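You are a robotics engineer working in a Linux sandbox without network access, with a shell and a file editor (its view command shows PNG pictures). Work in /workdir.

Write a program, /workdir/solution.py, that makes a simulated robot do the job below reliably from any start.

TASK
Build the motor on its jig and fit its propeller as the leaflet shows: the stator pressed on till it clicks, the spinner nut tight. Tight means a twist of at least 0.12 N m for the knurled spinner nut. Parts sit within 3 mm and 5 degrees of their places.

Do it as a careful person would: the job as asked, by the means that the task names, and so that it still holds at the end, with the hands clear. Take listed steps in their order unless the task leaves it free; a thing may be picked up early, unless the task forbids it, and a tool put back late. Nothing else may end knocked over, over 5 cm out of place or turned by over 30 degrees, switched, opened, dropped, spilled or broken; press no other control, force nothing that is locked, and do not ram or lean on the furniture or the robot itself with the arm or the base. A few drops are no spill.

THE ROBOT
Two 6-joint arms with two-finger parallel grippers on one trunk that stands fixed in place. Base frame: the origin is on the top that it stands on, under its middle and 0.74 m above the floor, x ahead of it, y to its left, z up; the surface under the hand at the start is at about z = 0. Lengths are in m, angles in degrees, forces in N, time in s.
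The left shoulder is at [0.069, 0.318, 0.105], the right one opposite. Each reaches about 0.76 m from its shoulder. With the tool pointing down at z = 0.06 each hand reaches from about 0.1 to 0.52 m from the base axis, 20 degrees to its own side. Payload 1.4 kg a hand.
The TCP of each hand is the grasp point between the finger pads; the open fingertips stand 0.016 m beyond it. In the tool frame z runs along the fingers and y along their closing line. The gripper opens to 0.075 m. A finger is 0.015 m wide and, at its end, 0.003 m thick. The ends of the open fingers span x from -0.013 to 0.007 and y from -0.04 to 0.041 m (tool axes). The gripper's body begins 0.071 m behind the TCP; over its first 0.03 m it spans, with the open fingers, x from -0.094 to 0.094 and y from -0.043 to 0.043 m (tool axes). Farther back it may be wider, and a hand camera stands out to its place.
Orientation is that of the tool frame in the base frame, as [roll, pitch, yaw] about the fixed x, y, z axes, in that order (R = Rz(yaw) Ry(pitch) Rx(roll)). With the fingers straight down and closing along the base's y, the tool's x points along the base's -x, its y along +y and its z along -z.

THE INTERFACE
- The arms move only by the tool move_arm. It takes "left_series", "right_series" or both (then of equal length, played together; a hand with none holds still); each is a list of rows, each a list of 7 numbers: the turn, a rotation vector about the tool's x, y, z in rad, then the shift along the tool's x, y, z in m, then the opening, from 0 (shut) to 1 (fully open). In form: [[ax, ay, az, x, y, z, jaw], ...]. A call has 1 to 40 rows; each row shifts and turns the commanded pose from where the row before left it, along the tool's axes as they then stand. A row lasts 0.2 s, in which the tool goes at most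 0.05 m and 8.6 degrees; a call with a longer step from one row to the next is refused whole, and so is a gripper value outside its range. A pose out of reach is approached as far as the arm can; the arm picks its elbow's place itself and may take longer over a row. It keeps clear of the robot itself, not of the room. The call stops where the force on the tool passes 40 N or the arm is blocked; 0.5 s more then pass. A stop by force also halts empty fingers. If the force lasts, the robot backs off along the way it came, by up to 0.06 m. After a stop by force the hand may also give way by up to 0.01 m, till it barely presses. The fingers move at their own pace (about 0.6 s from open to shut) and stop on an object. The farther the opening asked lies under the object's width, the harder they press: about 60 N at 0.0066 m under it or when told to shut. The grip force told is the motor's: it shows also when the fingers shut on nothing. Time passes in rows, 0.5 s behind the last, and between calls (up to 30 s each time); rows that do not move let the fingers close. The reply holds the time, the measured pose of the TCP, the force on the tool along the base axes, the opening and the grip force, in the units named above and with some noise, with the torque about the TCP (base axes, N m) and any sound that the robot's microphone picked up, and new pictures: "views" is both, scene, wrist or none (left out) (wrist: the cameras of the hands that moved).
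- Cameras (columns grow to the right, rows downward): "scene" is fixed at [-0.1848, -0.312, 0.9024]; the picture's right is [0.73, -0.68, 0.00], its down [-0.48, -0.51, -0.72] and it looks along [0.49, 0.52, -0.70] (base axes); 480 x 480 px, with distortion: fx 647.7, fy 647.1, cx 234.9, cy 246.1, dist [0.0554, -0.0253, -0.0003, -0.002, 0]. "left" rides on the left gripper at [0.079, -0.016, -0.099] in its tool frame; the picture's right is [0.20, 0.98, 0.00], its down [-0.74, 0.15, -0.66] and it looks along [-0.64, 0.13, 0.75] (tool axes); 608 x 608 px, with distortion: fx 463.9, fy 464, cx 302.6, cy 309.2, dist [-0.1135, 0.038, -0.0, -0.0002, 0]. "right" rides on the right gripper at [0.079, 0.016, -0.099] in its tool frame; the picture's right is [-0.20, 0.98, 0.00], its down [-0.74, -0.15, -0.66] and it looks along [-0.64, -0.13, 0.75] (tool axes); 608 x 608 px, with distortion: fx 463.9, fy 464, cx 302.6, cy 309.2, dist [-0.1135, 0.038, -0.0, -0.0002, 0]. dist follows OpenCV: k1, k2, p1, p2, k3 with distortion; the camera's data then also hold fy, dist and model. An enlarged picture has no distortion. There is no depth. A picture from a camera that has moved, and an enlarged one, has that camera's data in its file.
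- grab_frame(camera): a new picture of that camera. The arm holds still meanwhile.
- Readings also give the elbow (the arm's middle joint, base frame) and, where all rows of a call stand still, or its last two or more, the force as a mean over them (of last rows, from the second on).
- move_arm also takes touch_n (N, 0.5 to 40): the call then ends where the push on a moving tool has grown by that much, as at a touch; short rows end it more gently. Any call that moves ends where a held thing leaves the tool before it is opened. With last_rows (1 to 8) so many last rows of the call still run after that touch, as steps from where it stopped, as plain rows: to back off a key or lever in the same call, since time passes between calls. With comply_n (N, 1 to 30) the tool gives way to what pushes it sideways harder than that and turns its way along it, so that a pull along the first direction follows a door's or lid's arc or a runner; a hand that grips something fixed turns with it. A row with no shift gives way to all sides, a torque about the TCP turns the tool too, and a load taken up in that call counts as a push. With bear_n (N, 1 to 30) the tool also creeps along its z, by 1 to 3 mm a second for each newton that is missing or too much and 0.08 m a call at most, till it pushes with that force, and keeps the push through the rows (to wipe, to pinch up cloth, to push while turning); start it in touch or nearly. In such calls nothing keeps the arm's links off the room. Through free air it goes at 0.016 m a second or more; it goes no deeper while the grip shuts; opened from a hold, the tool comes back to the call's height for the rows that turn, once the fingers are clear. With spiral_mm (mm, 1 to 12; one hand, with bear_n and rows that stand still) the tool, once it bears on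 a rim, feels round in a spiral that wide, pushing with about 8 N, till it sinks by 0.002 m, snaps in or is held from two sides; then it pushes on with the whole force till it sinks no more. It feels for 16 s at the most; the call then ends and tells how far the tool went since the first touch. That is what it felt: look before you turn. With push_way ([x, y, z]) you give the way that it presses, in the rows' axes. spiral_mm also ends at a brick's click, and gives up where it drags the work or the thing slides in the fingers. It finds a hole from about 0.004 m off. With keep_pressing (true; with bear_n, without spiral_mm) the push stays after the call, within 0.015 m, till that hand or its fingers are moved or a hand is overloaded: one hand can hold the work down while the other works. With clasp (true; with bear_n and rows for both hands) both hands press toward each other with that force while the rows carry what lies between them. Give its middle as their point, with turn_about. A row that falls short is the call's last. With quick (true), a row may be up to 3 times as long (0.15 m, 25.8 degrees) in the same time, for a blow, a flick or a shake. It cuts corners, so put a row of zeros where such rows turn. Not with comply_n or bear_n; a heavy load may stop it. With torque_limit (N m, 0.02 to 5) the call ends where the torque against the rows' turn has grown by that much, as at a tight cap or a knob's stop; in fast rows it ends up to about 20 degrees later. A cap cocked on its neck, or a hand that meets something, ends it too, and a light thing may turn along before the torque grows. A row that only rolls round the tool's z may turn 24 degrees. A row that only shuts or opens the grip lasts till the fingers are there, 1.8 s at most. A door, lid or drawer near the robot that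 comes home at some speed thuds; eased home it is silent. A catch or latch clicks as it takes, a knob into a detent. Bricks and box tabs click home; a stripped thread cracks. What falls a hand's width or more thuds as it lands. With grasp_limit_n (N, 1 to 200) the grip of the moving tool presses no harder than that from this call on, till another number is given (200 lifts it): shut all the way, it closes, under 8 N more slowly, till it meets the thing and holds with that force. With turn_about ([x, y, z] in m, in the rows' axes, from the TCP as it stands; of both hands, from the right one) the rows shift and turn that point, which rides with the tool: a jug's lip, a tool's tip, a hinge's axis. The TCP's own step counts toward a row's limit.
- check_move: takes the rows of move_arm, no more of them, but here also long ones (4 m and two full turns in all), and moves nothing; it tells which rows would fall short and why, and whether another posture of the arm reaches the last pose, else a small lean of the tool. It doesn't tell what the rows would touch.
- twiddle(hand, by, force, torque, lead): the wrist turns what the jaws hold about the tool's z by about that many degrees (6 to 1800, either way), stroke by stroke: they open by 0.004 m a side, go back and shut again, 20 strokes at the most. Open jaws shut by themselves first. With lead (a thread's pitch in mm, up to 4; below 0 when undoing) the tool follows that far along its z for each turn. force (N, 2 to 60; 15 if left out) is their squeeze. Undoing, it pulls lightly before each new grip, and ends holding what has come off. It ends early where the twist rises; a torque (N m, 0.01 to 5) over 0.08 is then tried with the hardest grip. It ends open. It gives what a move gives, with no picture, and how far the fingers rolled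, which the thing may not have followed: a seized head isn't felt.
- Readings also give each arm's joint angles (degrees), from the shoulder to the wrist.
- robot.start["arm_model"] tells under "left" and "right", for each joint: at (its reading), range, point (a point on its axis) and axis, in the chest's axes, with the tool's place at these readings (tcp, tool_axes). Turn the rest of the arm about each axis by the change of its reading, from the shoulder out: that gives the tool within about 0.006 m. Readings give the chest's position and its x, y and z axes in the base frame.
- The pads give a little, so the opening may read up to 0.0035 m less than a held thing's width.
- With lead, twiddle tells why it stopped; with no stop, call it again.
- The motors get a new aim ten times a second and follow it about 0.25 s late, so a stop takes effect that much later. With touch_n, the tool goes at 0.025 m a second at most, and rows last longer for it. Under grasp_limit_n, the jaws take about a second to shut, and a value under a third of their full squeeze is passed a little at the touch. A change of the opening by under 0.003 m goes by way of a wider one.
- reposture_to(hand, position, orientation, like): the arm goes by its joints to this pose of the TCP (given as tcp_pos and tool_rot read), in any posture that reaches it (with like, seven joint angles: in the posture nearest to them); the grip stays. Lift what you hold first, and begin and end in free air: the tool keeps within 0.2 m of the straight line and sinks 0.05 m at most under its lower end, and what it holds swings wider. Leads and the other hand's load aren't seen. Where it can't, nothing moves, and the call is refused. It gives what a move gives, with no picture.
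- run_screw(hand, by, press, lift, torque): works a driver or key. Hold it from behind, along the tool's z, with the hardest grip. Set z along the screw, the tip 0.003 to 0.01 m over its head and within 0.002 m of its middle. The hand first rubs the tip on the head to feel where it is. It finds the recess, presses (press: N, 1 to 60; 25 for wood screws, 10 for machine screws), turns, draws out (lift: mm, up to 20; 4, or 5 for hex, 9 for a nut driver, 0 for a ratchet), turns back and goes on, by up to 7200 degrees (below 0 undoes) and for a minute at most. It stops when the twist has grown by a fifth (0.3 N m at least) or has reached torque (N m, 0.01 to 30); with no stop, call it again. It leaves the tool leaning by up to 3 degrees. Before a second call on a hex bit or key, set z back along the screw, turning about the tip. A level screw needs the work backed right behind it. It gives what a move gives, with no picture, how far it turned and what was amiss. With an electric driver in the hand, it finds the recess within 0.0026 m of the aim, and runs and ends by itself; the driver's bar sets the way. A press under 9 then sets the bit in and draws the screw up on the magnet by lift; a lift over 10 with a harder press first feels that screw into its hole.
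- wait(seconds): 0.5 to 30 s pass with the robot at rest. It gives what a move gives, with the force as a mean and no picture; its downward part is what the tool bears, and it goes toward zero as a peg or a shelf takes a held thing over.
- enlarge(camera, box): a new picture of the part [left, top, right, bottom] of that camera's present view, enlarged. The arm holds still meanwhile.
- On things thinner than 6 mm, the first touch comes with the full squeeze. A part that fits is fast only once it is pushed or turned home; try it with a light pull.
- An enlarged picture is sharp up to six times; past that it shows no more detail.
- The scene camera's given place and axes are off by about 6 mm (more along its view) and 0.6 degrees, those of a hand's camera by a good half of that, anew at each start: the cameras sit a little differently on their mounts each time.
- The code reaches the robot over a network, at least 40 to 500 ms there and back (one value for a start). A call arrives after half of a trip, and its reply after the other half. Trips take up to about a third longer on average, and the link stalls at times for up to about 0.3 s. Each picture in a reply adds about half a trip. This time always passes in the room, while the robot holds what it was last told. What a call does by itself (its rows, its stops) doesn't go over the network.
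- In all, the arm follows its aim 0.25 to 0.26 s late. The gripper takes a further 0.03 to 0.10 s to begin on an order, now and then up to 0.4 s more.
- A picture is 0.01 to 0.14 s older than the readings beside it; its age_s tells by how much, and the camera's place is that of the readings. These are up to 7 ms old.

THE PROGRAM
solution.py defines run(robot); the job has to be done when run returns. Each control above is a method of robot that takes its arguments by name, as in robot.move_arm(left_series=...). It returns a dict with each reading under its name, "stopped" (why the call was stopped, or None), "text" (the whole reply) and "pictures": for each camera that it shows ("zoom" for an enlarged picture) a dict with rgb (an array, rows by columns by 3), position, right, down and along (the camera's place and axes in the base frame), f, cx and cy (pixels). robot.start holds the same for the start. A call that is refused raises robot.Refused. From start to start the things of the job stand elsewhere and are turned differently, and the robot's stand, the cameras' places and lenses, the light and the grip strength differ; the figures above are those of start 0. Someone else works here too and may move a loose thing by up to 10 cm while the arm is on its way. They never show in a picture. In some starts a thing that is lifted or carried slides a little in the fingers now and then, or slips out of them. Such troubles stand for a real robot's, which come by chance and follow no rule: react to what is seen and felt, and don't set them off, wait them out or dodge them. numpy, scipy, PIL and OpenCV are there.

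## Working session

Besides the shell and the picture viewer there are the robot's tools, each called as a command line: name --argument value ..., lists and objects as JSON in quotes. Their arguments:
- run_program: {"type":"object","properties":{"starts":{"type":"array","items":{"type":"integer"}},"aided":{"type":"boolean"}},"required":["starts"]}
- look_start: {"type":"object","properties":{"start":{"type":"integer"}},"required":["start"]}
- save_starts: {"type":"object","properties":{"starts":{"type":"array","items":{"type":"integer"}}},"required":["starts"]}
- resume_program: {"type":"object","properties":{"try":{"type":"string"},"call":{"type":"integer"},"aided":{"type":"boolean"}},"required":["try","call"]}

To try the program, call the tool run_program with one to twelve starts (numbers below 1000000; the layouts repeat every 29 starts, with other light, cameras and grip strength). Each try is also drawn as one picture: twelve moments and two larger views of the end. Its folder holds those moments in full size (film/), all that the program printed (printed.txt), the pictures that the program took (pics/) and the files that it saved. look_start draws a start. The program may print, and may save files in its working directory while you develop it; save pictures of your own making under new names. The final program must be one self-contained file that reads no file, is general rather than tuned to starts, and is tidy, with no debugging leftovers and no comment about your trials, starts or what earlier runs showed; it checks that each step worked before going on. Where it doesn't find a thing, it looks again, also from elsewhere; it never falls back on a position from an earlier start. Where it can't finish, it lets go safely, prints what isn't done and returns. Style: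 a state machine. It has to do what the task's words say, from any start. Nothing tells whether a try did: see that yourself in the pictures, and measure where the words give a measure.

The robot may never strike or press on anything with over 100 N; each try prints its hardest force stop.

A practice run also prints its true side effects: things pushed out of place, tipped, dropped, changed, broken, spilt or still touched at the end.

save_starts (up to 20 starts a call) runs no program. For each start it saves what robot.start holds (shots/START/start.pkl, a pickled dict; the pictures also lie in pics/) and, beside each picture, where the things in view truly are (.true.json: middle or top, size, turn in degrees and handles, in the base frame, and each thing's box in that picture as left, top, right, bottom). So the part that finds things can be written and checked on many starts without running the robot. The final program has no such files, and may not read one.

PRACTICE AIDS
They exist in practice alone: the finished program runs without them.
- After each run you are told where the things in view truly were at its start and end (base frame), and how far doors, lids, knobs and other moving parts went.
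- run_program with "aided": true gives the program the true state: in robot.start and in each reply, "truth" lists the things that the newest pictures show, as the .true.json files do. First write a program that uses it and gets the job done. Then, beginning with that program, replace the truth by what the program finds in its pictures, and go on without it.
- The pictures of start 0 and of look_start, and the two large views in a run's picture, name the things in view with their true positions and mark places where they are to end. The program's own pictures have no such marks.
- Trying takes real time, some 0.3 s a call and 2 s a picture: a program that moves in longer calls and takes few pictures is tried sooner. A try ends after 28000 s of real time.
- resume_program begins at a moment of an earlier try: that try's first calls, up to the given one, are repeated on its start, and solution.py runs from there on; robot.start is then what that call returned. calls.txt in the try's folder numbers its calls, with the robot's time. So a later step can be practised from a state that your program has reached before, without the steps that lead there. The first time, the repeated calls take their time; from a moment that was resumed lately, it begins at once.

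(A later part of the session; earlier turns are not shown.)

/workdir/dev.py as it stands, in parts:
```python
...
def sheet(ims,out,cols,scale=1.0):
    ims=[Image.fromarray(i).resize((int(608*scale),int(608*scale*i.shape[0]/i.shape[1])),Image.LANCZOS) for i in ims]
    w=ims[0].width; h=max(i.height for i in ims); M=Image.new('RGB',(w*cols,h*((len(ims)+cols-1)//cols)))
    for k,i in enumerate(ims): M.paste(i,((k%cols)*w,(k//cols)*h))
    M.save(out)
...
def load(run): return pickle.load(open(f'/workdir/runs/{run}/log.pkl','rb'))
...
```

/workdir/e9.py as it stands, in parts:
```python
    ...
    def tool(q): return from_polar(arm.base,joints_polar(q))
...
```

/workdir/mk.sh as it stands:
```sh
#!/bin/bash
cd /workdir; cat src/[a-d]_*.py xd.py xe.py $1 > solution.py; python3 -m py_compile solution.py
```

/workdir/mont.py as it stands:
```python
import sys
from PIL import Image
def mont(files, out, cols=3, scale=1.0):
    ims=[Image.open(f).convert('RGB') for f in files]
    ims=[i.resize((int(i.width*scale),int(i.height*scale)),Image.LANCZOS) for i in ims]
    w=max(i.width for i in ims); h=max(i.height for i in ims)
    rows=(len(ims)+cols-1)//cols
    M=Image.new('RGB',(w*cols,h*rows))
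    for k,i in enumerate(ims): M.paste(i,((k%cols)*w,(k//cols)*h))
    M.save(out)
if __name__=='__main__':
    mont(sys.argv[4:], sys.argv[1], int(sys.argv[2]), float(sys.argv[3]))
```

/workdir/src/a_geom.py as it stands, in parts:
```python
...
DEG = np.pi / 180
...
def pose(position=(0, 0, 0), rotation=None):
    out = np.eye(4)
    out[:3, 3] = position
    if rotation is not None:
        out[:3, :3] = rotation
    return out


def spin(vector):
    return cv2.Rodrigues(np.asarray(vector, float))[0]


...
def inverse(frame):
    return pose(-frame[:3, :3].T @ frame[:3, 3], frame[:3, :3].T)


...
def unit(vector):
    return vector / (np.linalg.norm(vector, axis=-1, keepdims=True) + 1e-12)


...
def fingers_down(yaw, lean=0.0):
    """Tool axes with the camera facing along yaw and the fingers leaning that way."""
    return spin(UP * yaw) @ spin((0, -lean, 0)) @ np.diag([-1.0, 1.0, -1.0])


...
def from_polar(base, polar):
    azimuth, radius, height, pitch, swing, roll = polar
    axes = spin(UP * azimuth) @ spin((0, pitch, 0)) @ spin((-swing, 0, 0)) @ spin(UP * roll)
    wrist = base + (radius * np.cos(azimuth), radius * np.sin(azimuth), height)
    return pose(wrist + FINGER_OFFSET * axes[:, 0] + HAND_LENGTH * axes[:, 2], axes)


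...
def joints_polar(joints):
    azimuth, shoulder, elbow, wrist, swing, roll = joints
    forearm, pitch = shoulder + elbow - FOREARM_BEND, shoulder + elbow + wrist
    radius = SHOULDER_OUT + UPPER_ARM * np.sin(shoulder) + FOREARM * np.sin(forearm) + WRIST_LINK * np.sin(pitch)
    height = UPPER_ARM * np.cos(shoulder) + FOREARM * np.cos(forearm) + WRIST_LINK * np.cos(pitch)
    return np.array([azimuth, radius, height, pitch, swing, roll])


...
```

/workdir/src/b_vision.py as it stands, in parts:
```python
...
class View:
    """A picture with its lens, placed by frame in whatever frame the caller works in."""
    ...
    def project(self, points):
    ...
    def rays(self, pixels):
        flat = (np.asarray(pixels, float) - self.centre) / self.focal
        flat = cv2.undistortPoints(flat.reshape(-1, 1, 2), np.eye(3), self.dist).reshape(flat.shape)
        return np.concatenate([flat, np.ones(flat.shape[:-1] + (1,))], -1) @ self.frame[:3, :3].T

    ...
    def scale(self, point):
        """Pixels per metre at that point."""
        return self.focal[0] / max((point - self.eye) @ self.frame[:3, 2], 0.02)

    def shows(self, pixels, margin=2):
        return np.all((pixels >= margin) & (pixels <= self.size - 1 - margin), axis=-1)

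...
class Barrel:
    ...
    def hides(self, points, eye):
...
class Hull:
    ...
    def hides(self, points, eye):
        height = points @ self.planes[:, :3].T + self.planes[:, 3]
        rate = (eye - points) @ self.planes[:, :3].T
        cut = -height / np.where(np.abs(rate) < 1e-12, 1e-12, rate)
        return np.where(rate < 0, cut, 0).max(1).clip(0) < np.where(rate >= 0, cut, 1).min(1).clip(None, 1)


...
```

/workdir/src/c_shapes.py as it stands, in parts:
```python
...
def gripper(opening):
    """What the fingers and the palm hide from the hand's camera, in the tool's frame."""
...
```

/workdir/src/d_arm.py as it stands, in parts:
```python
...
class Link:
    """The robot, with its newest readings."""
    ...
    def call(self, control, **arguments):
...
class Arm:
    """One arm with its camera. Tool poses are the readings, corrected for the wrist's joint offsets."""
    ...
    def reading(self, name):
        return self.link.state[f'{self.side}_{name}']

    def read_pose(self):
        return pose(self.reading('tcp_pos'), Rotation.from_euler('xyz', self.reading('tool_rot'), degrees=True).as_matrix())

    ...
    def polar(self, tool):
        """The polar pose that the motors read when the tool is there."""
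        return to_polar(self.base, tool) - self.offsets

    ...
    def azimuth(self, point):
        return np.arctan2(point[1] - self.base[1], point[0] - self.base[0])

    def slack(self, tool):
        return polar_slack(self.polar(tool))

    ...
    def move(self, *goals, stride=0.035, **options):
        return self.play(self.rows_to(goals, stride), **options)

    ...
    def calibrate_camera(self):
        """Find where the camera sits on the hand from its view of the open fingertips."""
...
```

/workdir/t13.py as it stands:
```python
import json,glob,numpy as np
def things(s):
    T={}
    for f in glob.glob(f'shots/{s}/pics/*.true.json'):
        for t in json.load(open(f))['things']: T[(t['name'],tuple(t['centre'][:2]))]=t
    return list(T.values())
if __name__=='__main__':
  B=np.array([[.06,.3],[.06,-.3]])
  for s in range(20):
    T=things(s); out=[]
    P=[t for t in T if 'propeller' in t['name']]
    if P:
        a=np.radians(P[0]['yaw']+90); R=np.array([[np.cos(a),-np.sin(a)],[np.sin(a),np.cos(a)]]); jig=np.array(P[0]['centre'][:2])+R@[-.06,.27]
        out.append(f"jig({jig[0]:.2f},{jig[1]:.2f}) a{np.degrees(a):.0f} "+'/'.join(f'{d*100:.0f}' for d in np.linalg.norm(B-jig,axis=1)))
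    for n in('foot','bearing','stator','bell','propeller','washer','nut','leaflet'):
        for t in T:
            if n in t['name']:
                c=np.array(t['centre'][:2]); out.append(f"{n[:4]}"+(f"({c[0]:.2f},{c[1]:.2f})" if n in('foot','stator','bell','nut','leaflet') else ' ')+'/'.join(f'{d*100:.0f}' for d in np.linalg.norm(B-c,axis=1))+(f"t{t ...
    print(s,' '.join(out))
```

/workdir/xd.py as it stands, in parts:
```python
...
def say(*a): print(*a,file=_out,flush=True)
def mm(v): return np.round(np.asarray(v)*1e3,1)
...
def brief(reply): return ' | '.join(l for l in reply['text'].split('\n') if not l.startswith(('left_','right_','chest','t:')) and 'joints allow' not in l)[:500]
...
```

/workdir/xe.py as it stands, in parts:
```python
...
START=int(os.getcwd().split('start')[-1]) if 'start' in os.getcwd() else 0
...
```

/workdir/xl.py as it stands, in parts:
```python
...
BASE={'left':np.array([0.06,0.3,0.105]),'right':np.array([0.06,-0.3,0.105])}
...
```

View /workdir/start0/pics/000_scene.png

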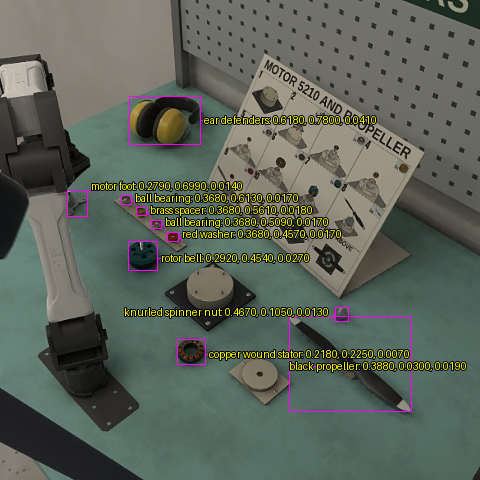

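```bash
cd /workdir && python3 t13.py; python3 mont.py v/a.jpg 4 1.0 $(for s in 1 2 3 4 5 6 7 8 9 10 11 12; do echo shots/$s/pics/000_scene.png; done)
```

```text
0 jig(0.33,0.30) a0 27/66 foot(0.28,0.70)46/102 bear 44/96 bear 37/87 stat(0.22,0.23)17/55 bell(0.29,0.45)28/79 prop 42/47 wash 35/82 nut(0.47,0.10)45/57
1 jig(0.28,-0.10) a0 46/30 foot(0.03,0.14)17/44 bear 27/57 bear 32/48 stat(0.24,0.12)25/46 bell(0.15,-0.11)42/21 prop 73/29 wash 35/44 nut(0.21,-0.39)70/17 leaf(0.49,-0.17)64/45
2 jig(0.33,-0.05) a0 44/37 foot(0.17,0.05)27/37 bear 31/64 bear 34/55 stat(0.35,0.05)38/46 bell(0.51,-0.26)71/45 prop 70/33 wash 36/51 nut(0.25,-0.15)49/24 leaf(0.60,0.07)59/66
3 jig(0.28,0.25) a0 22/59 foot(0.12,0.58)29/88 bear 36/89 bear 30/80 stat(0.41,0.56)43/92 bell(0.40,0.17)36/58 prop 42/39 wash 28/75 nut(0.39,0.23)34/63
4 jig(0.33,-0.05) a0 44/37 foot(0.24,0.07)29/42 bear 31/63t38 bear 35/53 stat(0.16,-0.21)52/13 bell(0.47,-0.06)55/47 prop 70/33 wash 36/51 nut(0.34,-0.16)54/31 leaf(0.65,-0.06)69/63
5 jig(0.33,0.05) a0 37/44 foot(0.14,0.16)16/47 bear 31/73 bear 31/64 stat(0.19,-0.04)37/29 bell(0.30,0.18)27/54 prop 61/34 wash 32/59 nut(0.34,-0.32)68/28 leaf(0.61,0.06)60/66
6 jig(0.28,-0.10) a0 46/30 foot(0.02,0.12)18/42 bear 27/57 bear 32/48 stat(0.13,-0.02)33/29 bell(0.25,-0.24)57/20 prop 73/29 wash 35/44 nut(0.35,-0.21)59/30 leaf(0.56,-0.01)59/57
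7 jig(0.33,0.10) a0 33/48 foot(0.15,0.12)20/43 bear 33/78 bear 31/68 stat(0.43,0.07)44/52 bell(0.53,-0.20)69/48 prop 57/35 wash 31/64 nut(0.40,-0.00)46/45 leaf(0.60,0.16)56/71
8 jig(0.33,-0.15) a0 52/31 foot(0.21,0.11)24/44 bear 34/56 bear 38/48 stat(0.17,-0.21)53/14 bell(0.45,-0.09)55/44 prop 79/35 wash 43/43 leaf(0.64,-0.20)76/58
9 jig(0.23,0.20) a0 20/53 foot(0.12,0.51)22/81 bear 30/84 bear 23/74 stat(0.28,0.62)39/95 bell(0.35,-0.01)43/41 prop 43/32 wash 22/69 nut(0.28,0.09)31/45 leaf(0.50,0.33)44/77
10 jig(0.33,-0.15) a0 52/31 foot(0.28,-0.03)39/35 bear 34/56 bear 39/47 stat(0.16,-0.03)34/29 bell(0.17,-0.14)45/19 prop 79/35 wash 43/43 nut(0.16,-0.49)80/22 leaf(0.55,-0.19)69/51
11 jig(0.33,0.05) a0 37/44 foot(0.20,0.12)22/44 bear 31/73 bear 31/64 stat(0.18,-0.07)39/26 bell(0.23,-0.26)58/17 prop 61/34 wash 32/59 nut(0.33,-0.16)53/30 leaf(0.58,0.01)60/61
12 jig(0.33,0.20) a0 29/57 foot(0.23,0.57)32/89 bear 37/87 bear 33/77 stat(0.23,0.31)17/64 bell(0.45,-0.01)49/48 prop 49/40 wash 31/73 nut(0.19,-0.04)37/29 leaf(0.60,0.16)56/71
13 jig(0.34,0.09) a-45 35/48 foot(0.42,0.40)37/79 bear 53/78 bear 46/68 stat(0.32,0.22)27/59 bell(0.39,0.17)36/58 prop 47/20 wash 44/63 nut(0.10,0.07)23/37 leaf(0.43,-0.16)59/40
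14 jig(0.33,-0.05) a0 44/37 foot(0.25,0.18)22/52 bear 31/63t34 bear 34/55 stat(0.42,-0.13)56/40 bell(0.19,-0.05)37/28 prop 70/33 wash 36/51 nut(0.34,-0.20)57/30 leaf(0.56,-0.12)65/54
15 jig(0.28,0.20) a0 24/55 foot(0.16,0.48)21/78 bear 33/85 bear 28/75 stat(0.14,0.38)11/68 bell(0.10,-0.03)33/27 prop 46/36 wash 26/71 nut(0.40,0.11)39/53 leaf(0.56,0.10)53/64
16 jig(0.33,-0.05) a0 44/37 foot(0.17,-0.05)37/27 bear 31/64 bear 34/55 bell(0.46,-0.24)67/40 prop 70/33 wash 36/51 nut(0.23,-0.15)48/23 leaf(0.62,0.06)61/66
17 jig(0.33,0.05) a0 37/44 foot(0.20,0.16)20/48 bear 31/73 bear 31/64 stat(0.28,-0.05)41/33 bell(0.14,-0.01)32/30 prop 61/34 wash 32/61t30 nut(0.23,-0.29)62/17 leaf(0.58,0.02)59/61
18 jig(0.33,0.25) a0 27/61 foot(0.10,0.56)27/86 bear 41/92 bear 35/83 stat(0.19,0.21)16/53 bell(0.18,0.07)26/39 prop 46/43 wash 33/77 nut(0.45,0.12)43/57
19 jig(0.28,0.25) a0 22/59 foot(0.42,0.49)41/87 bear 37/90 bear 30/80 stat(0.16,0.45)18/76 bell(0.41,0.27)35/67 prop 42/39 wash 29/77t27 nut(0.19,-0.07)39/27
```

View /workdir/v/a.jpg

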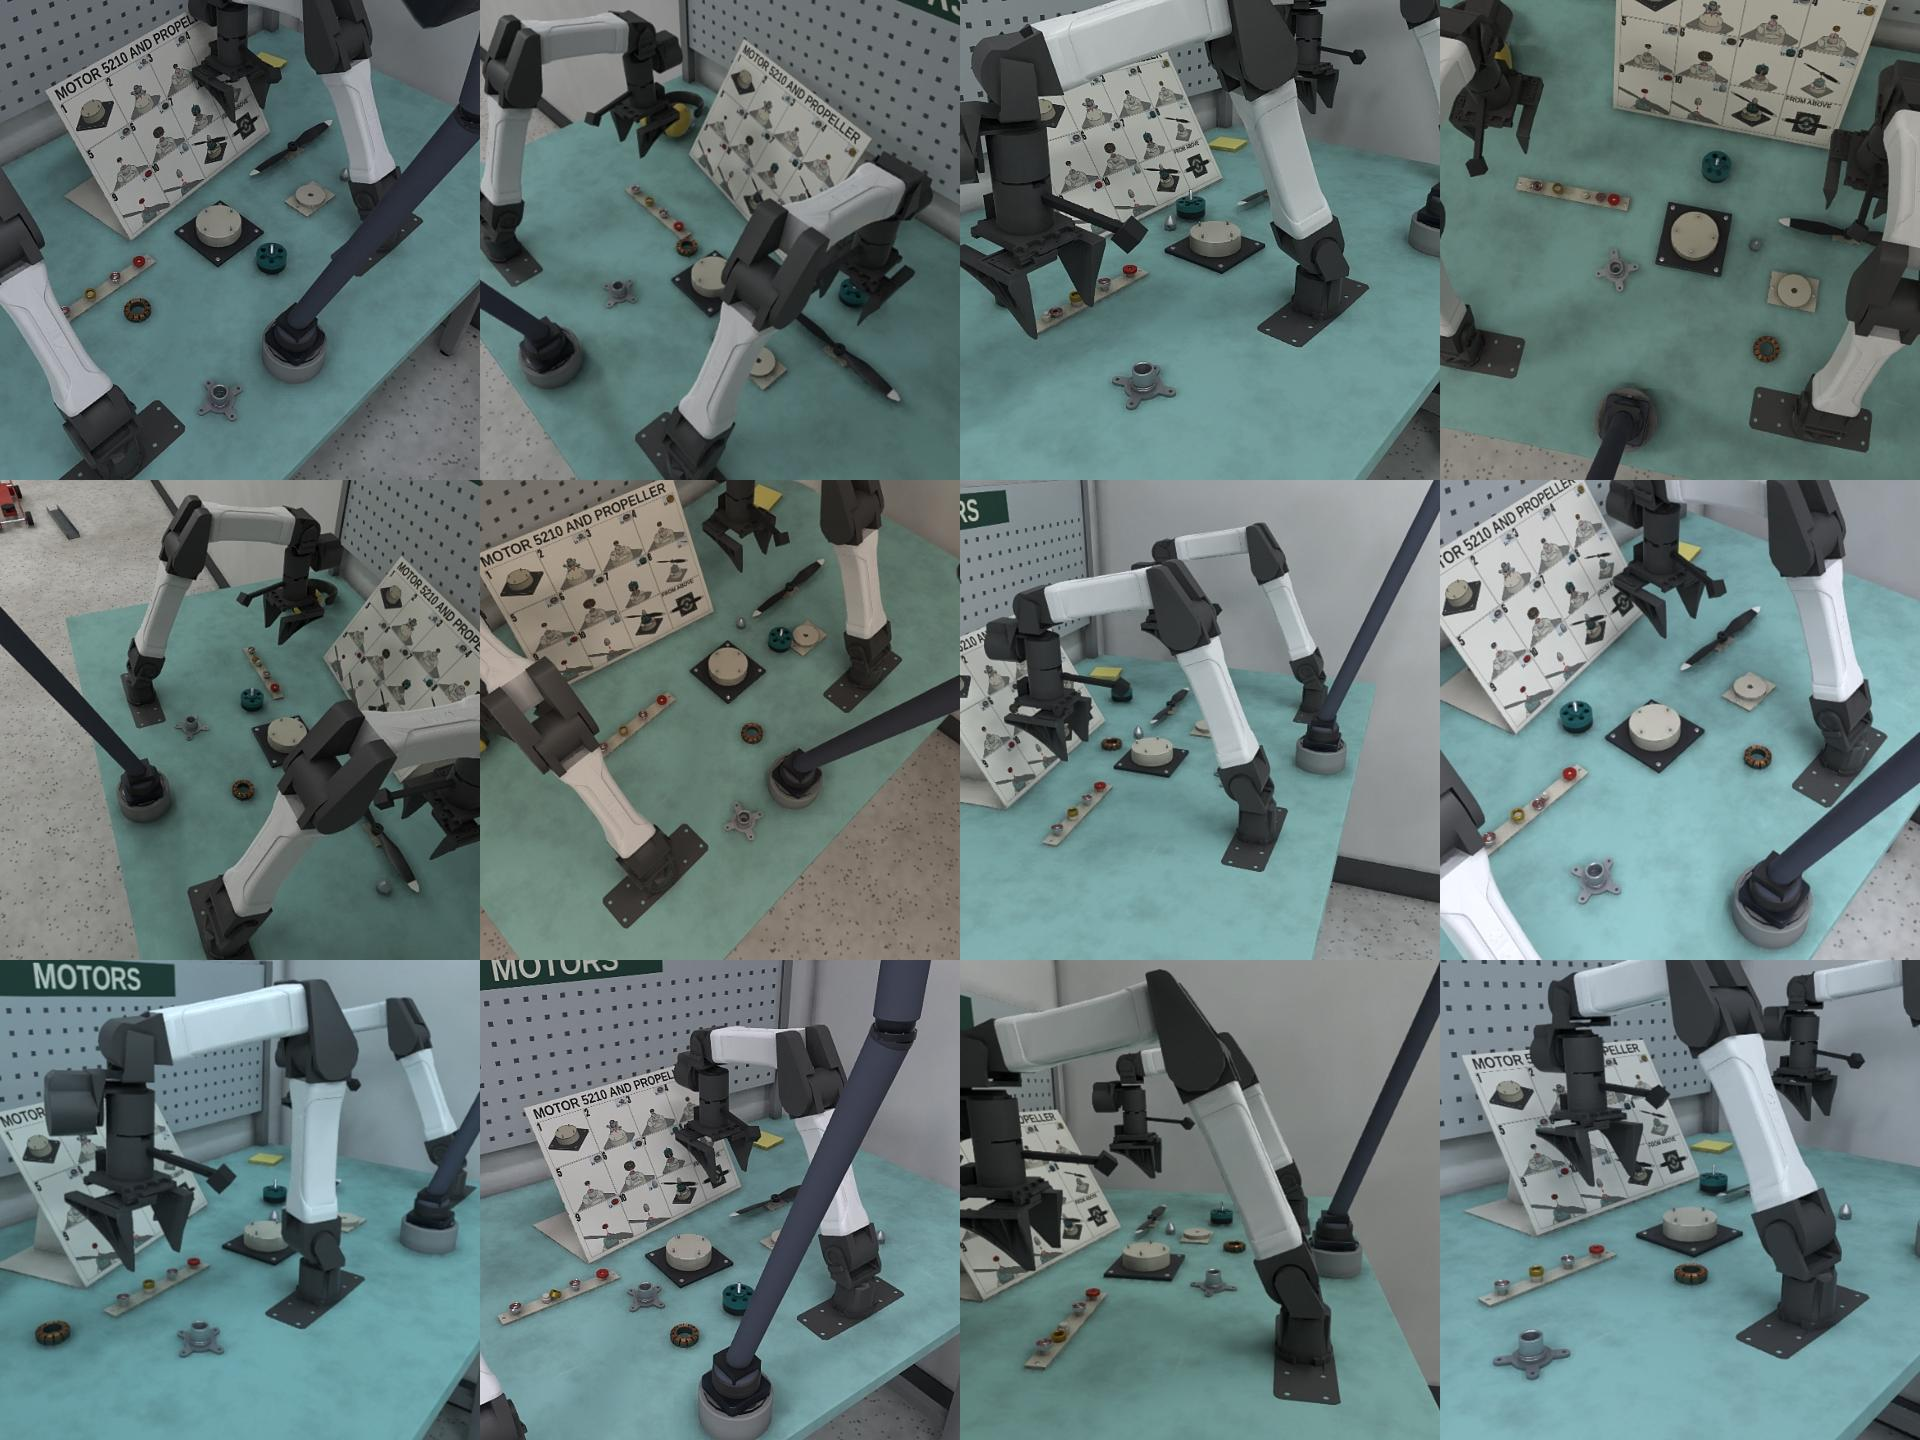

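```bash
cd /workdir && python3 mont.py v/a.jpg 3 0.9 shots/1/pics/000_left.png shots/1/pics/000_right.png shots/13/pics/000_right.png; cat xl.py | head -40
```

```text
import pickle
np.set_printoptions(precision=4, suppress=True, linewidth=200)
BASE={'left':np.array([0.06,0.3,0.105]),'right':np.array([0.06,-0.3,0.105])}
def read_pose(r,h): return pose(r[h+'_tcp_pos'],Rotation.from_euler('xyz',r[h+'_tool_rot'],degrees=True).as_matrix())
def proj(pic,P):
    d=np.asarray(P)-pic['position']; z=d@pic['along']; u=(d@pic['right'])/z; v=(d@pic['down'])/z
    k=pic.get('dist'); s=1
    if k is not None: r2=u*u+v*v; s=1+k[0]*r2+k[1]*r2*r2
    return np.stack([pic['cx']+pic['f']*u*s,pic['cy']+pic.get('fy',pic['f'])*v*s],-1),z
def zbox(uv,half,size=608):
    half=min(max(half,size/12+1),size/2)
    c=np.clip(uv,half,size-half); return [c[0]-half,c[1]-half,c[0]+half,c[1]+half]
class X:
    def __init__(s, robot):
        s.robot=robot; s.r=robot.start; s.log=[]; s.jaw={'left':1.0,'right':1.0}
    def T(s,h): return read_pose(s.r,h)
    def play(s,h,path,still=0,**kw):
        rows=[]; a=s.T(h)
        for b in path:
            d=inverse(a)@b; rows.append([*map(float,spin_vector(d[:3,:3])),*map(float,d[:3,3]),s.jaw[h]]); a=b
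        rows+=[[0,0,0,0,0,0,s.jaw[h]]]*still
        for i in range(0,len(rows),40):
            s.r=s.robot.move_arm(**{h+'_series':rows[i:i+40]},**kw)
            if s.r['stopped']: print('STOP',s.r['stopped']); break
        return s.r
    def go(s,h,T,step=0.035,n=None,**kw):
        a=to_polar(BASE[h],s.T(h)); b=to_polar(BASE[h],T)
        if polar_slack(b)<1: print('UNREACHABLE',T[:3,3],polar_slack(b)); return None
        fine=[from_polar(BASE[h],a+(b-a)*t) for t in np.linspace(0,1,11)]
        L=max(max(np.linalg.norm((inverse(p)@q)[:3,3])/step,np.linalg.norm(spin_vector(p[:3,:3].T@q[:3,:3]))/(7*DEG)) for p,q in zip(fine,fine[1:]))*10
        n=n or int(np.ceil(L))
        return s.play(h,[from_polar(BASE[h],a+(b-a)*t) for t in np.linspace(0,1,n+1)[1:]],**kw)
    def settle(s,h,T,**kw):
        if s.go(h,T,**kw) is None: return False
        s.go(h,T); return True
    def grip(s,h,w,**kw):
        s.jaw[h]=w/0.075; return s.play(h,[],still=1,**kw)
    def show(s,h,tag='',T=None):
        A=s.T(h); e=''
```

View /workdir/v/a.jpg

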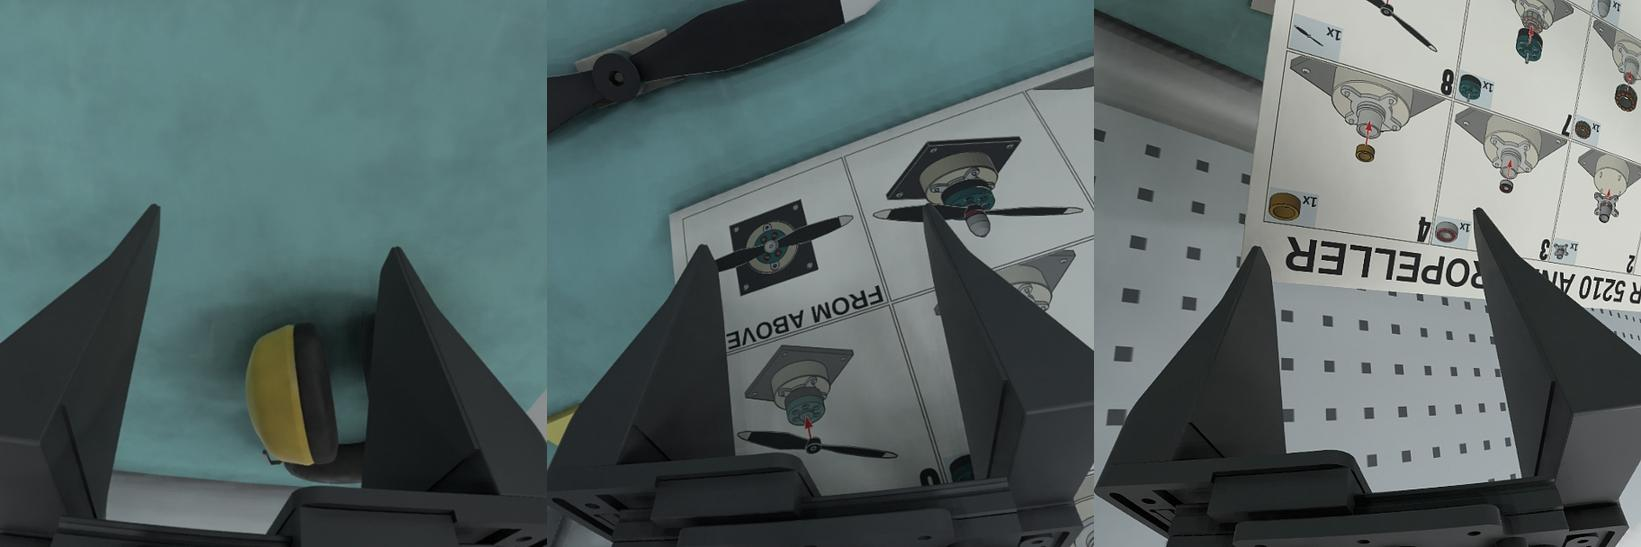

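```bash
cd /workdir && cat > t16.py <<'EOF'
exec(open('dev.py').read())
import itertools
S=pickle.load(open('shots/1/start.pkl','rb'))
G=gripper(.075)
def cover(side,poses,pts,rad=.022):
    pic=S['pictures'][side]; v=View(pic); M=inverse(read_pose(S,side))@v.frame
    if side not in MASK:
        px=np.stack(np.meshgrid(np.arange(0,608,4),np.arange(0,608,4)),-1).reshape(-1,2); v.frame=M
        MASK[side]=cv2.erode((~G.hides(v.eye+v.rays(px)*.4,v.eye)).reshape(152,152).astype(np.uint8),np.ones((3,3)))
    best=np.zeros(len(pts)); 
    for j in poses:
        T=from_polar(BASE[side],joints_polar(np.radians(j))); v.frame=T@M
        ok=np.ones(len(pts),bool)
        for d in((rad,0,0),(-rad,0,0),(0,rad,0),(0,-rad,0)):
            p=v.project(pts+d); c=np.clip((p/4).astype(int),0,151); ok&=v.shows(p)&(MASK[side][c[:,1],c[:,0]]>0)
        ray=pts-v.eye; dist=np.linalg.norm(ray,axis=1); q=.464/dist*np.sqrt(-ray[:,2]/dist)
        best=np.maximum(best,q*ok)
    return best
MASK={}
g=np.array([(x,y,.01) for x in np.arange(-.02,.6,.015) for y in np.arange(-.05,.82,.015)]); r=np.hypot(g[:,0]-.06,g[:,1]-.3)
g=g[(r>.1)&(r<.52)&(np.hypot(g[:,0],g[:,1])>.08)]
res=[]
for n in(4,5,6,7):
  res=[]
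  for sh,lean,sw,roll in itertools.product((-45,-30,-15),(15,25,35,45),(-30,-15,0,15,30),(-110,-90,-60,0,60,90,110)):
    for lo,hi in((-70,80),(-60,100),(-75,60)):
        P=[(a,sh,180-lean-82-sh,82,sw,roll) for a in np.linspace(lo,hi,n)]
        b=cover('left',P,g); T=from_polar(BASE['left'],joints_polar(np.radians(P[0])))
        res.append((round((b>.55).mean(),3),round(np.median(b),2),sh,lean,sw,roll,lo,hi,round(T[2,3],3)))
  res.sort(reverse=True); print(n); [print('  ',*r) for r in res[:5]]
EOF
python3 t16.py
```

```text
4
   0.914 0.85 -45 35 0 -90 -70 80 0.26
   0.912 0.84 -45 35 0 -90 -75 60 0.26
   0.894 0.85 -30 35 0 -90 -70 80 0.301
   0.89 0.78 -45 45 0 -90 -70 80 0.317
   0.887 0.8 -45 35 -15 -60 -60 100 0.26
5
   0.941 0.85 -45 35 -15 -60 -60 100 0.26
   0.924 0.81 -45 45 0 -90 -70 80 0.317
   0.922 0.88 -45 35 0 -90 -70 80 0.26
   0.921 0.87 -45 25 0 60 -60 100 0.194
   0.921 0.83 -45 35 -15 -60 -70 80 0.26
6
   0.956 0.99 -45 35 -15 -110 -60 100 0.282
   0.943 1.09 -30 25 -15 -110 -60 100 0.266
   0.943 0.88 -45 45 0 -110 -60 100 0.328
   0.943 0.87 -45 35 -15 -60 -60 100 0.26
   0.94 0.86 -45 45 -15 -90 -60 100 0.329
7
   0.979 1.01 -45 35 -15 -110 -60 100 0.282
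   0.974 1.1 -30 25 -15 -110 -60 100 0.266
   0.968 0.99 -45 25 0 110 -60 100 0.209
   0.961 0.95 -45 25 0 90 -60 100 0.203
   0.951 1.03 -45 25 -15 -90 -60 100 0.218
```

```bash
cd /workdir && cat > e16.py <<'EOF'
JIG={0:(.328,.3),1:(.278,-.1),2:(.328,-.05),3:(.278,.25),4:(.328,-.05),5:(.328,.05),6:(.278,-.1),7:(.328,.1),8:(.328,-.15),9:(.228,.2),10:(.328,-.15),11:(.328,.05),12:(.328,.2),13:(.34,.09),14:(.328,-.05),15:(.278,.2),16:(.328,-.05),17:(.328,.05),18:(.328,.25),19:(.278,.25)}
def run(robot):
    link=Link(robot); arms=[Arm(link,s) for s in('left','right')]; data=[]; jig=np.array([*JIG[START%29],.02])
    def joints(arm,az,sh,lean,roll):
        m=1 if arm.side=='left' else -1
        return from_polar(arm.base,joints_polar(np.radians([az*m,sh,98-lean-sh,82,0,roll*m])))
    def keep(arm,tag,reply,key):
        data.append(dict(tag=tag,side=arm.side,pic=reply['pictures'][key],read=arm.read_pose(),joints=arm.reading('joint angles'),mount=arm.mount,truth=reply.get('truth'),t=link.state['t']))
    def wide(arm,tag): keep(arm,tag,link.call('grab_frame',camera=arm.side),arm.side)
    def go(arm,*G):
        r=arm.move(*G)
        if r['stopped']: say('STOP',brief(r))
    for arm in arms:
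        m=1 if arm.side=='left' else -1; P=arm.polar(arm.tool); T=arm.tool
        go(arm,from_polar(arm.base,P+(0,-.03,.05,-10*DEG,0,0)),joints(arm,P[0]/DEG*m,-45,35,P[5]/DEG*m))
        go(arm,joints(arm,P[0]/DEG*m,-45,35,-90))
        say(arm.side,'cal',arm.calibrate_camera(),mm(arm.mount[:3,3]),link.state['t'])
    for arm in arms:
        for az in np.linspace(-70,80,5): go(arm,joints(arm,az,-45,35,-90)); wide(arm,'A')
        for az in np.linspace(90,-50,4): go(arm,joints(arm,az,-38,30,80)); wide(arm,'B')
        say(arm.side,'swept',link.state['t'])
        far=np.linalg.norm((jig-arm.base)[:2])>.42
        for dist,turn in ((.34,80),(.34,-80),(.3,0))+(() if far else((.2,0),)):
            inside=arm.mount[:3,3]+dist*np.array([-np.sin(24*DEG),0,np.cos(24*DEG)]); inside[1]=0; az=arm.azimuth(jig)
            for lean in range(0,70,4):
                R=spin(np.array([np.sin(az),-np.cos(az),0])*lean*DEG)@fingers_down(az+turn*DEG); G=pose(jig-R@inside,R)
                if arm.slack(G)>3: break
            else: say('no pose',dist,turn); continue
            go(arm,G); arm.move(G); say(dist,turn,lean,mm(arm.tool[:3,3]))
            arm.lens.frame=arm.tool@arm.mount; half=min(.125*arm.lens.scale(jig),304); mid=np.clip(arm.lens.project(jig),half,608-half)
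            keep(arm,'J',link.call('enlarge',camera=arm.side,box=[int(e) for e in(*(mid-half),*(mid+half))]),'zoom')
        go(arm,joints(arm,0,-45,35,0))
    say('end',link.state['t']); pickle.dump(data,open('data.pkl','wb'))
EOF
./mk.sh e16.py
```

```text
(no output)
```

run_program --starts '[1,13]' --aided true

```text
start 1: the program ran to its end; ended at 112 s after 71 calls; force stops 0; side effects: none; picture: runs/020_start1/film.png
truly, at the start (base frame, m): motor foot middle [0.025, 0.136, 0.014], turned 79.0 degrees; ball bearing middle [0.318, 0.213, 0.017], turned -90.0 degrees; ball bearing middle [0.318, 0.109, 0.017], turned -90.0 degrees; brass spacer middle [0.318, 0.161, 0.018], turned -90.0 degrees; rotor bell middle [0.155, -0.113, 0.027], turned -108.0 degrees; black propeller middle [0.338, -0.37, 0.019], turned -90.0 degrees; red washer middle [0.318, 0.057, 0.017], turned -90.0 degrees; copper wound stator middle [0.241, 0.122, 0.007], turned 48.0 degrees; knurled spinner nut middle [0.21, -0.388, 0.013], turned 107.0 degrees; leaflet middle [0.493, -0.169, 0.133], turned -84.0 degrees; ear defenders middle [0.568, 0.38, 0.041], turned -70.0 degrees; sticky notes middle [0.608, -0.57, 0.005], turned -78.0 degrees
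truly, at the end (base frame, m): motor foot middle [0.025, 0.136, 0.014], turned 79.0 degrees; ball bearing middle [0.318, 0.109, 0.017], turned -90.0 degrees; brass spacer middle [0.318, 0.161, 0.018], turned -90.0 degrees; rotor bell middle [0.155, -0.113, 0.027], turned -108.0 degrees; black propeller middle [0.338, -0.37, 0.019], turned -90.0 degrees; red washer middle [0.318, 0.057, 0.017], turned -90.0 degrees; copper wound stator middle [0.241, 0.122, 0.007], turned 48.0 degrees; knurled spinner nut middle [0.21, -0.388, 0.013], turned 107.0 degrees; leaflet middle [0.493, -0.169, 0.133], turned -84.0 degrees; ear defenders middle [0.568, 0.38, 0.041], turned -70.0 degrees

start 13: the program ran to its end; ended at 100 s after 71 calls; force stops 0; side effects: none; picture: runs/020_start13/film.png
truly, at the start (base frame, m): motor foot middle [0.417, 0.4, 0.014], turned 135.0 degrees; ball bearing middle [0.588, 0.279, 0.017], turned -135.0 degrees; ball bearing middle [0.514, 0.206, 0.017], turned -135.0 degrees; brass spacer middle [0.551, 0.243, 0.018], turned -135.0 degrees; rotor bell middle [0.392, 0.171, 0.027], turned -44.0 degrees; black propeller middle [0.19, -0.147, 0.019], turned -135.0 degrees; red washer middle [0.477, 0.169, 0.017], turned -135.0 degrees; copper wound stator middle [0.323, 0.223, 0.007], turned 34.0 degrees; knurled spinner nut middle [0.1, 0.07, 0.013], turned 116.0 degrees; leaflet middle [0.432, -0.164, 0.133], turned -122.0 degrees; sticky notes middle [0.239, -0.479, 0.005], turned -123.0 degrees
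truly, at the end (base frame, m): motor foot middle [0.417, 0.4, 0.014], turned 135.0 degrees; ball bearing middle [0.588, 0.279, 0.017], turned -135.0 degrees; ball bearing middle [0.514, 0.206, 0.017], turned -135.0 degrees; brass spacer middle [0.551, 0.243, 0.018], turned -135.0 degrees; rotor bell middle [0.392, 0.171, 0.027], turned -44.0 degrees; black propeller middle [0.19, -0.147, 0.019], turned -135.0 degrees; red washer middle [0.477, 0.169, 0.017], turned -135.0 degrees; copper wound stator middle [0.323, 0.223, 0.007], turned 34.0 degrees; knurled spinner nut middle [0.1, 0.07, 0.013], turned 116.0 degrees; sticky notes middle [0.239, -0.479, 0.005], turned -123.0 degrees; leaflet middle [0.432, -0.164, 0.133], turned -122.0 degrees
```

```bash
cd /workdir; cat runs/020_start1/out.txt runs/020_start13/out.txt; cat > t17.py <<'EOF'
exec(open('dev.py').read())
D=pickle.load(open(f'runs/{sys.argv[1]}/data.pkl','rb'))
sheet([np.asarray(d['pic']['rgb']) for d in D],'v/a.jpg',7,.46)
EOF
python3 t17.py 020_start1
```

```text
left cal True [ 77.2 -17.5 -94.3] 7.6
right cal True [  81.9   18.7 -103.1] 16.0
left swept 43.6
0.34 80 20 [184.3 -55.  219.8]
0.34 -80 20 [290.4   2.6 219.4]
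0.3 0 16 [233.6 -20.2 181.7]
right swept 91.8
0.34 80 16 [ 267.2 -185.6  216.5]
0.34 -80 16 [ 192.4 -103.4  217.5]
0.3 0 8 [ 231.2 -142.2  183.5]
0.2 0 0 [278.7 -98.8  99.9]
end 112.1
left cal True [  79.6  -15.7 -100.1] 6.9
right cal True [  84.1   17.6 -104.7] 13.2
left swept 37.4
0.34 80 16 [251.4  85.9 217.6]
0.34 -80 16 [321.1 176.4 221.9]
0.3 0 12 [277.3 137.5 178.9]
0.2 0 0 [339.6  90.9 101.2]
right swept 82.6
0.34 80 20 [337.1  -5.4 211.2]
0.34 -80 20 [249.1  57.9 211.9]
0.3 0 16 [292.2  22.2 171.5]
end 99.7
```

View /workdir/v/a.jpg

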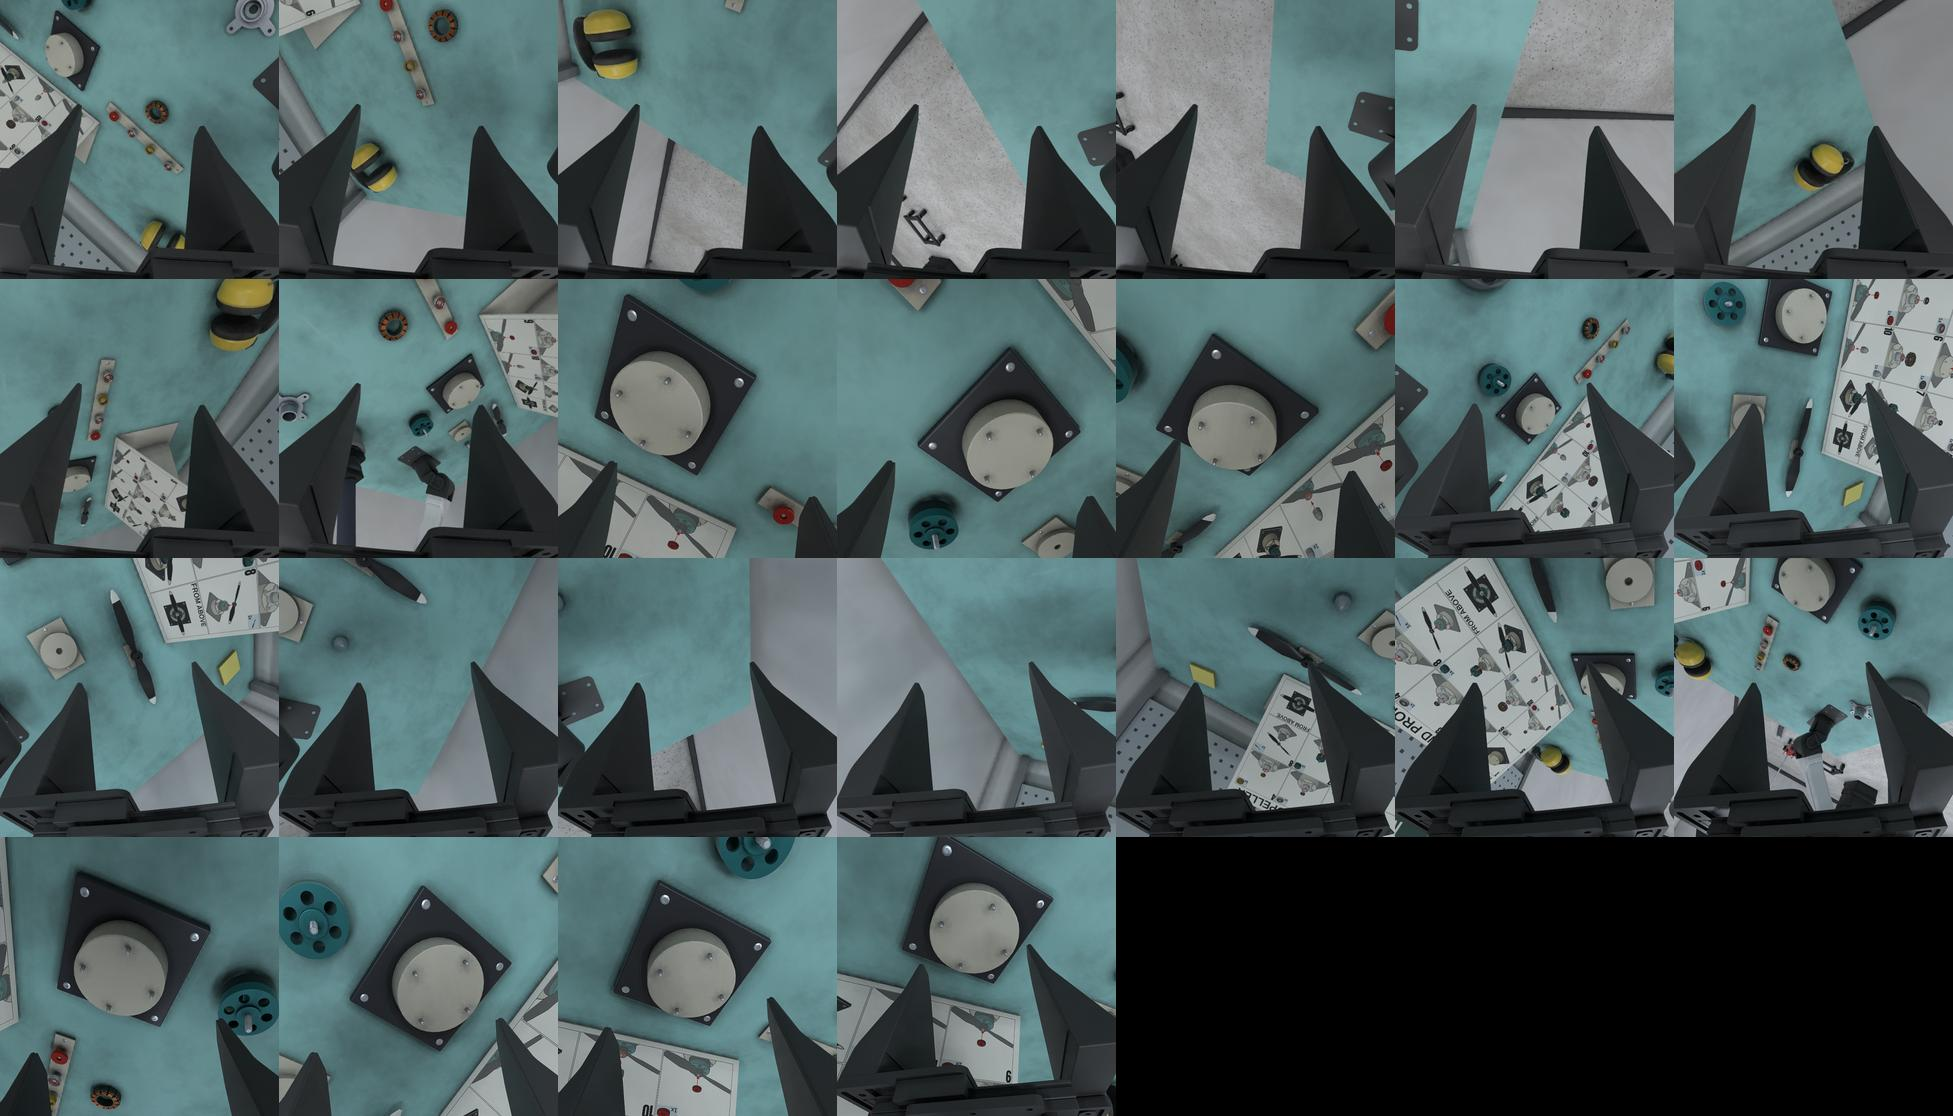

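```bash
cd /workdir && cat > t18.py <<'EOF'
exec(open('dev.py').read())
obs={4:[(187,405),(165,480)],5:[(140,290),(0,147)],10:[(288,395),(418,70)],7:[(372,235),(465,20)],1:[(310,320),(455,140)],6:[(350,285),(480,205)]}
N=[];d=[]
for s,px in obs.items():
    v=View(pickle.load(open(f'shots/{s}/start.pkl','rb'))['pictures']['scene']); r=v.rays(np.array(px,float)); n=unit(np.cross(*r)); N.append(n); d.append(n@v.eye)
N=np.array(N); d=np.array(d)
for z in(.07,.15,.3,.5): 
    p,res,*_=np.linalg.lstsq(N[:,:2],d-N[:,2]*z,rcond=None); print(z,mm(p),mm(N[:,:2]@p+N[:,2]*z-d))
EOF
python3 t18.py
```

```text
0.07 [-13.   10.5] [ -0.1 -21.1 -14.8   9.9  -7.5  -9.5]
0.15 [-36.5   6.4] [ -0.2 -17.3 -11.7   9.4  -8.   -7.6]
0.3 [-80.5  -1.3] [ -0.3 -10.2  -5.9   8.4  -9.   -4. ]
0.5 [-139.3  -11.6] [ -0.6  -0.8   1.9   7.2 -10.4   0.7]
```

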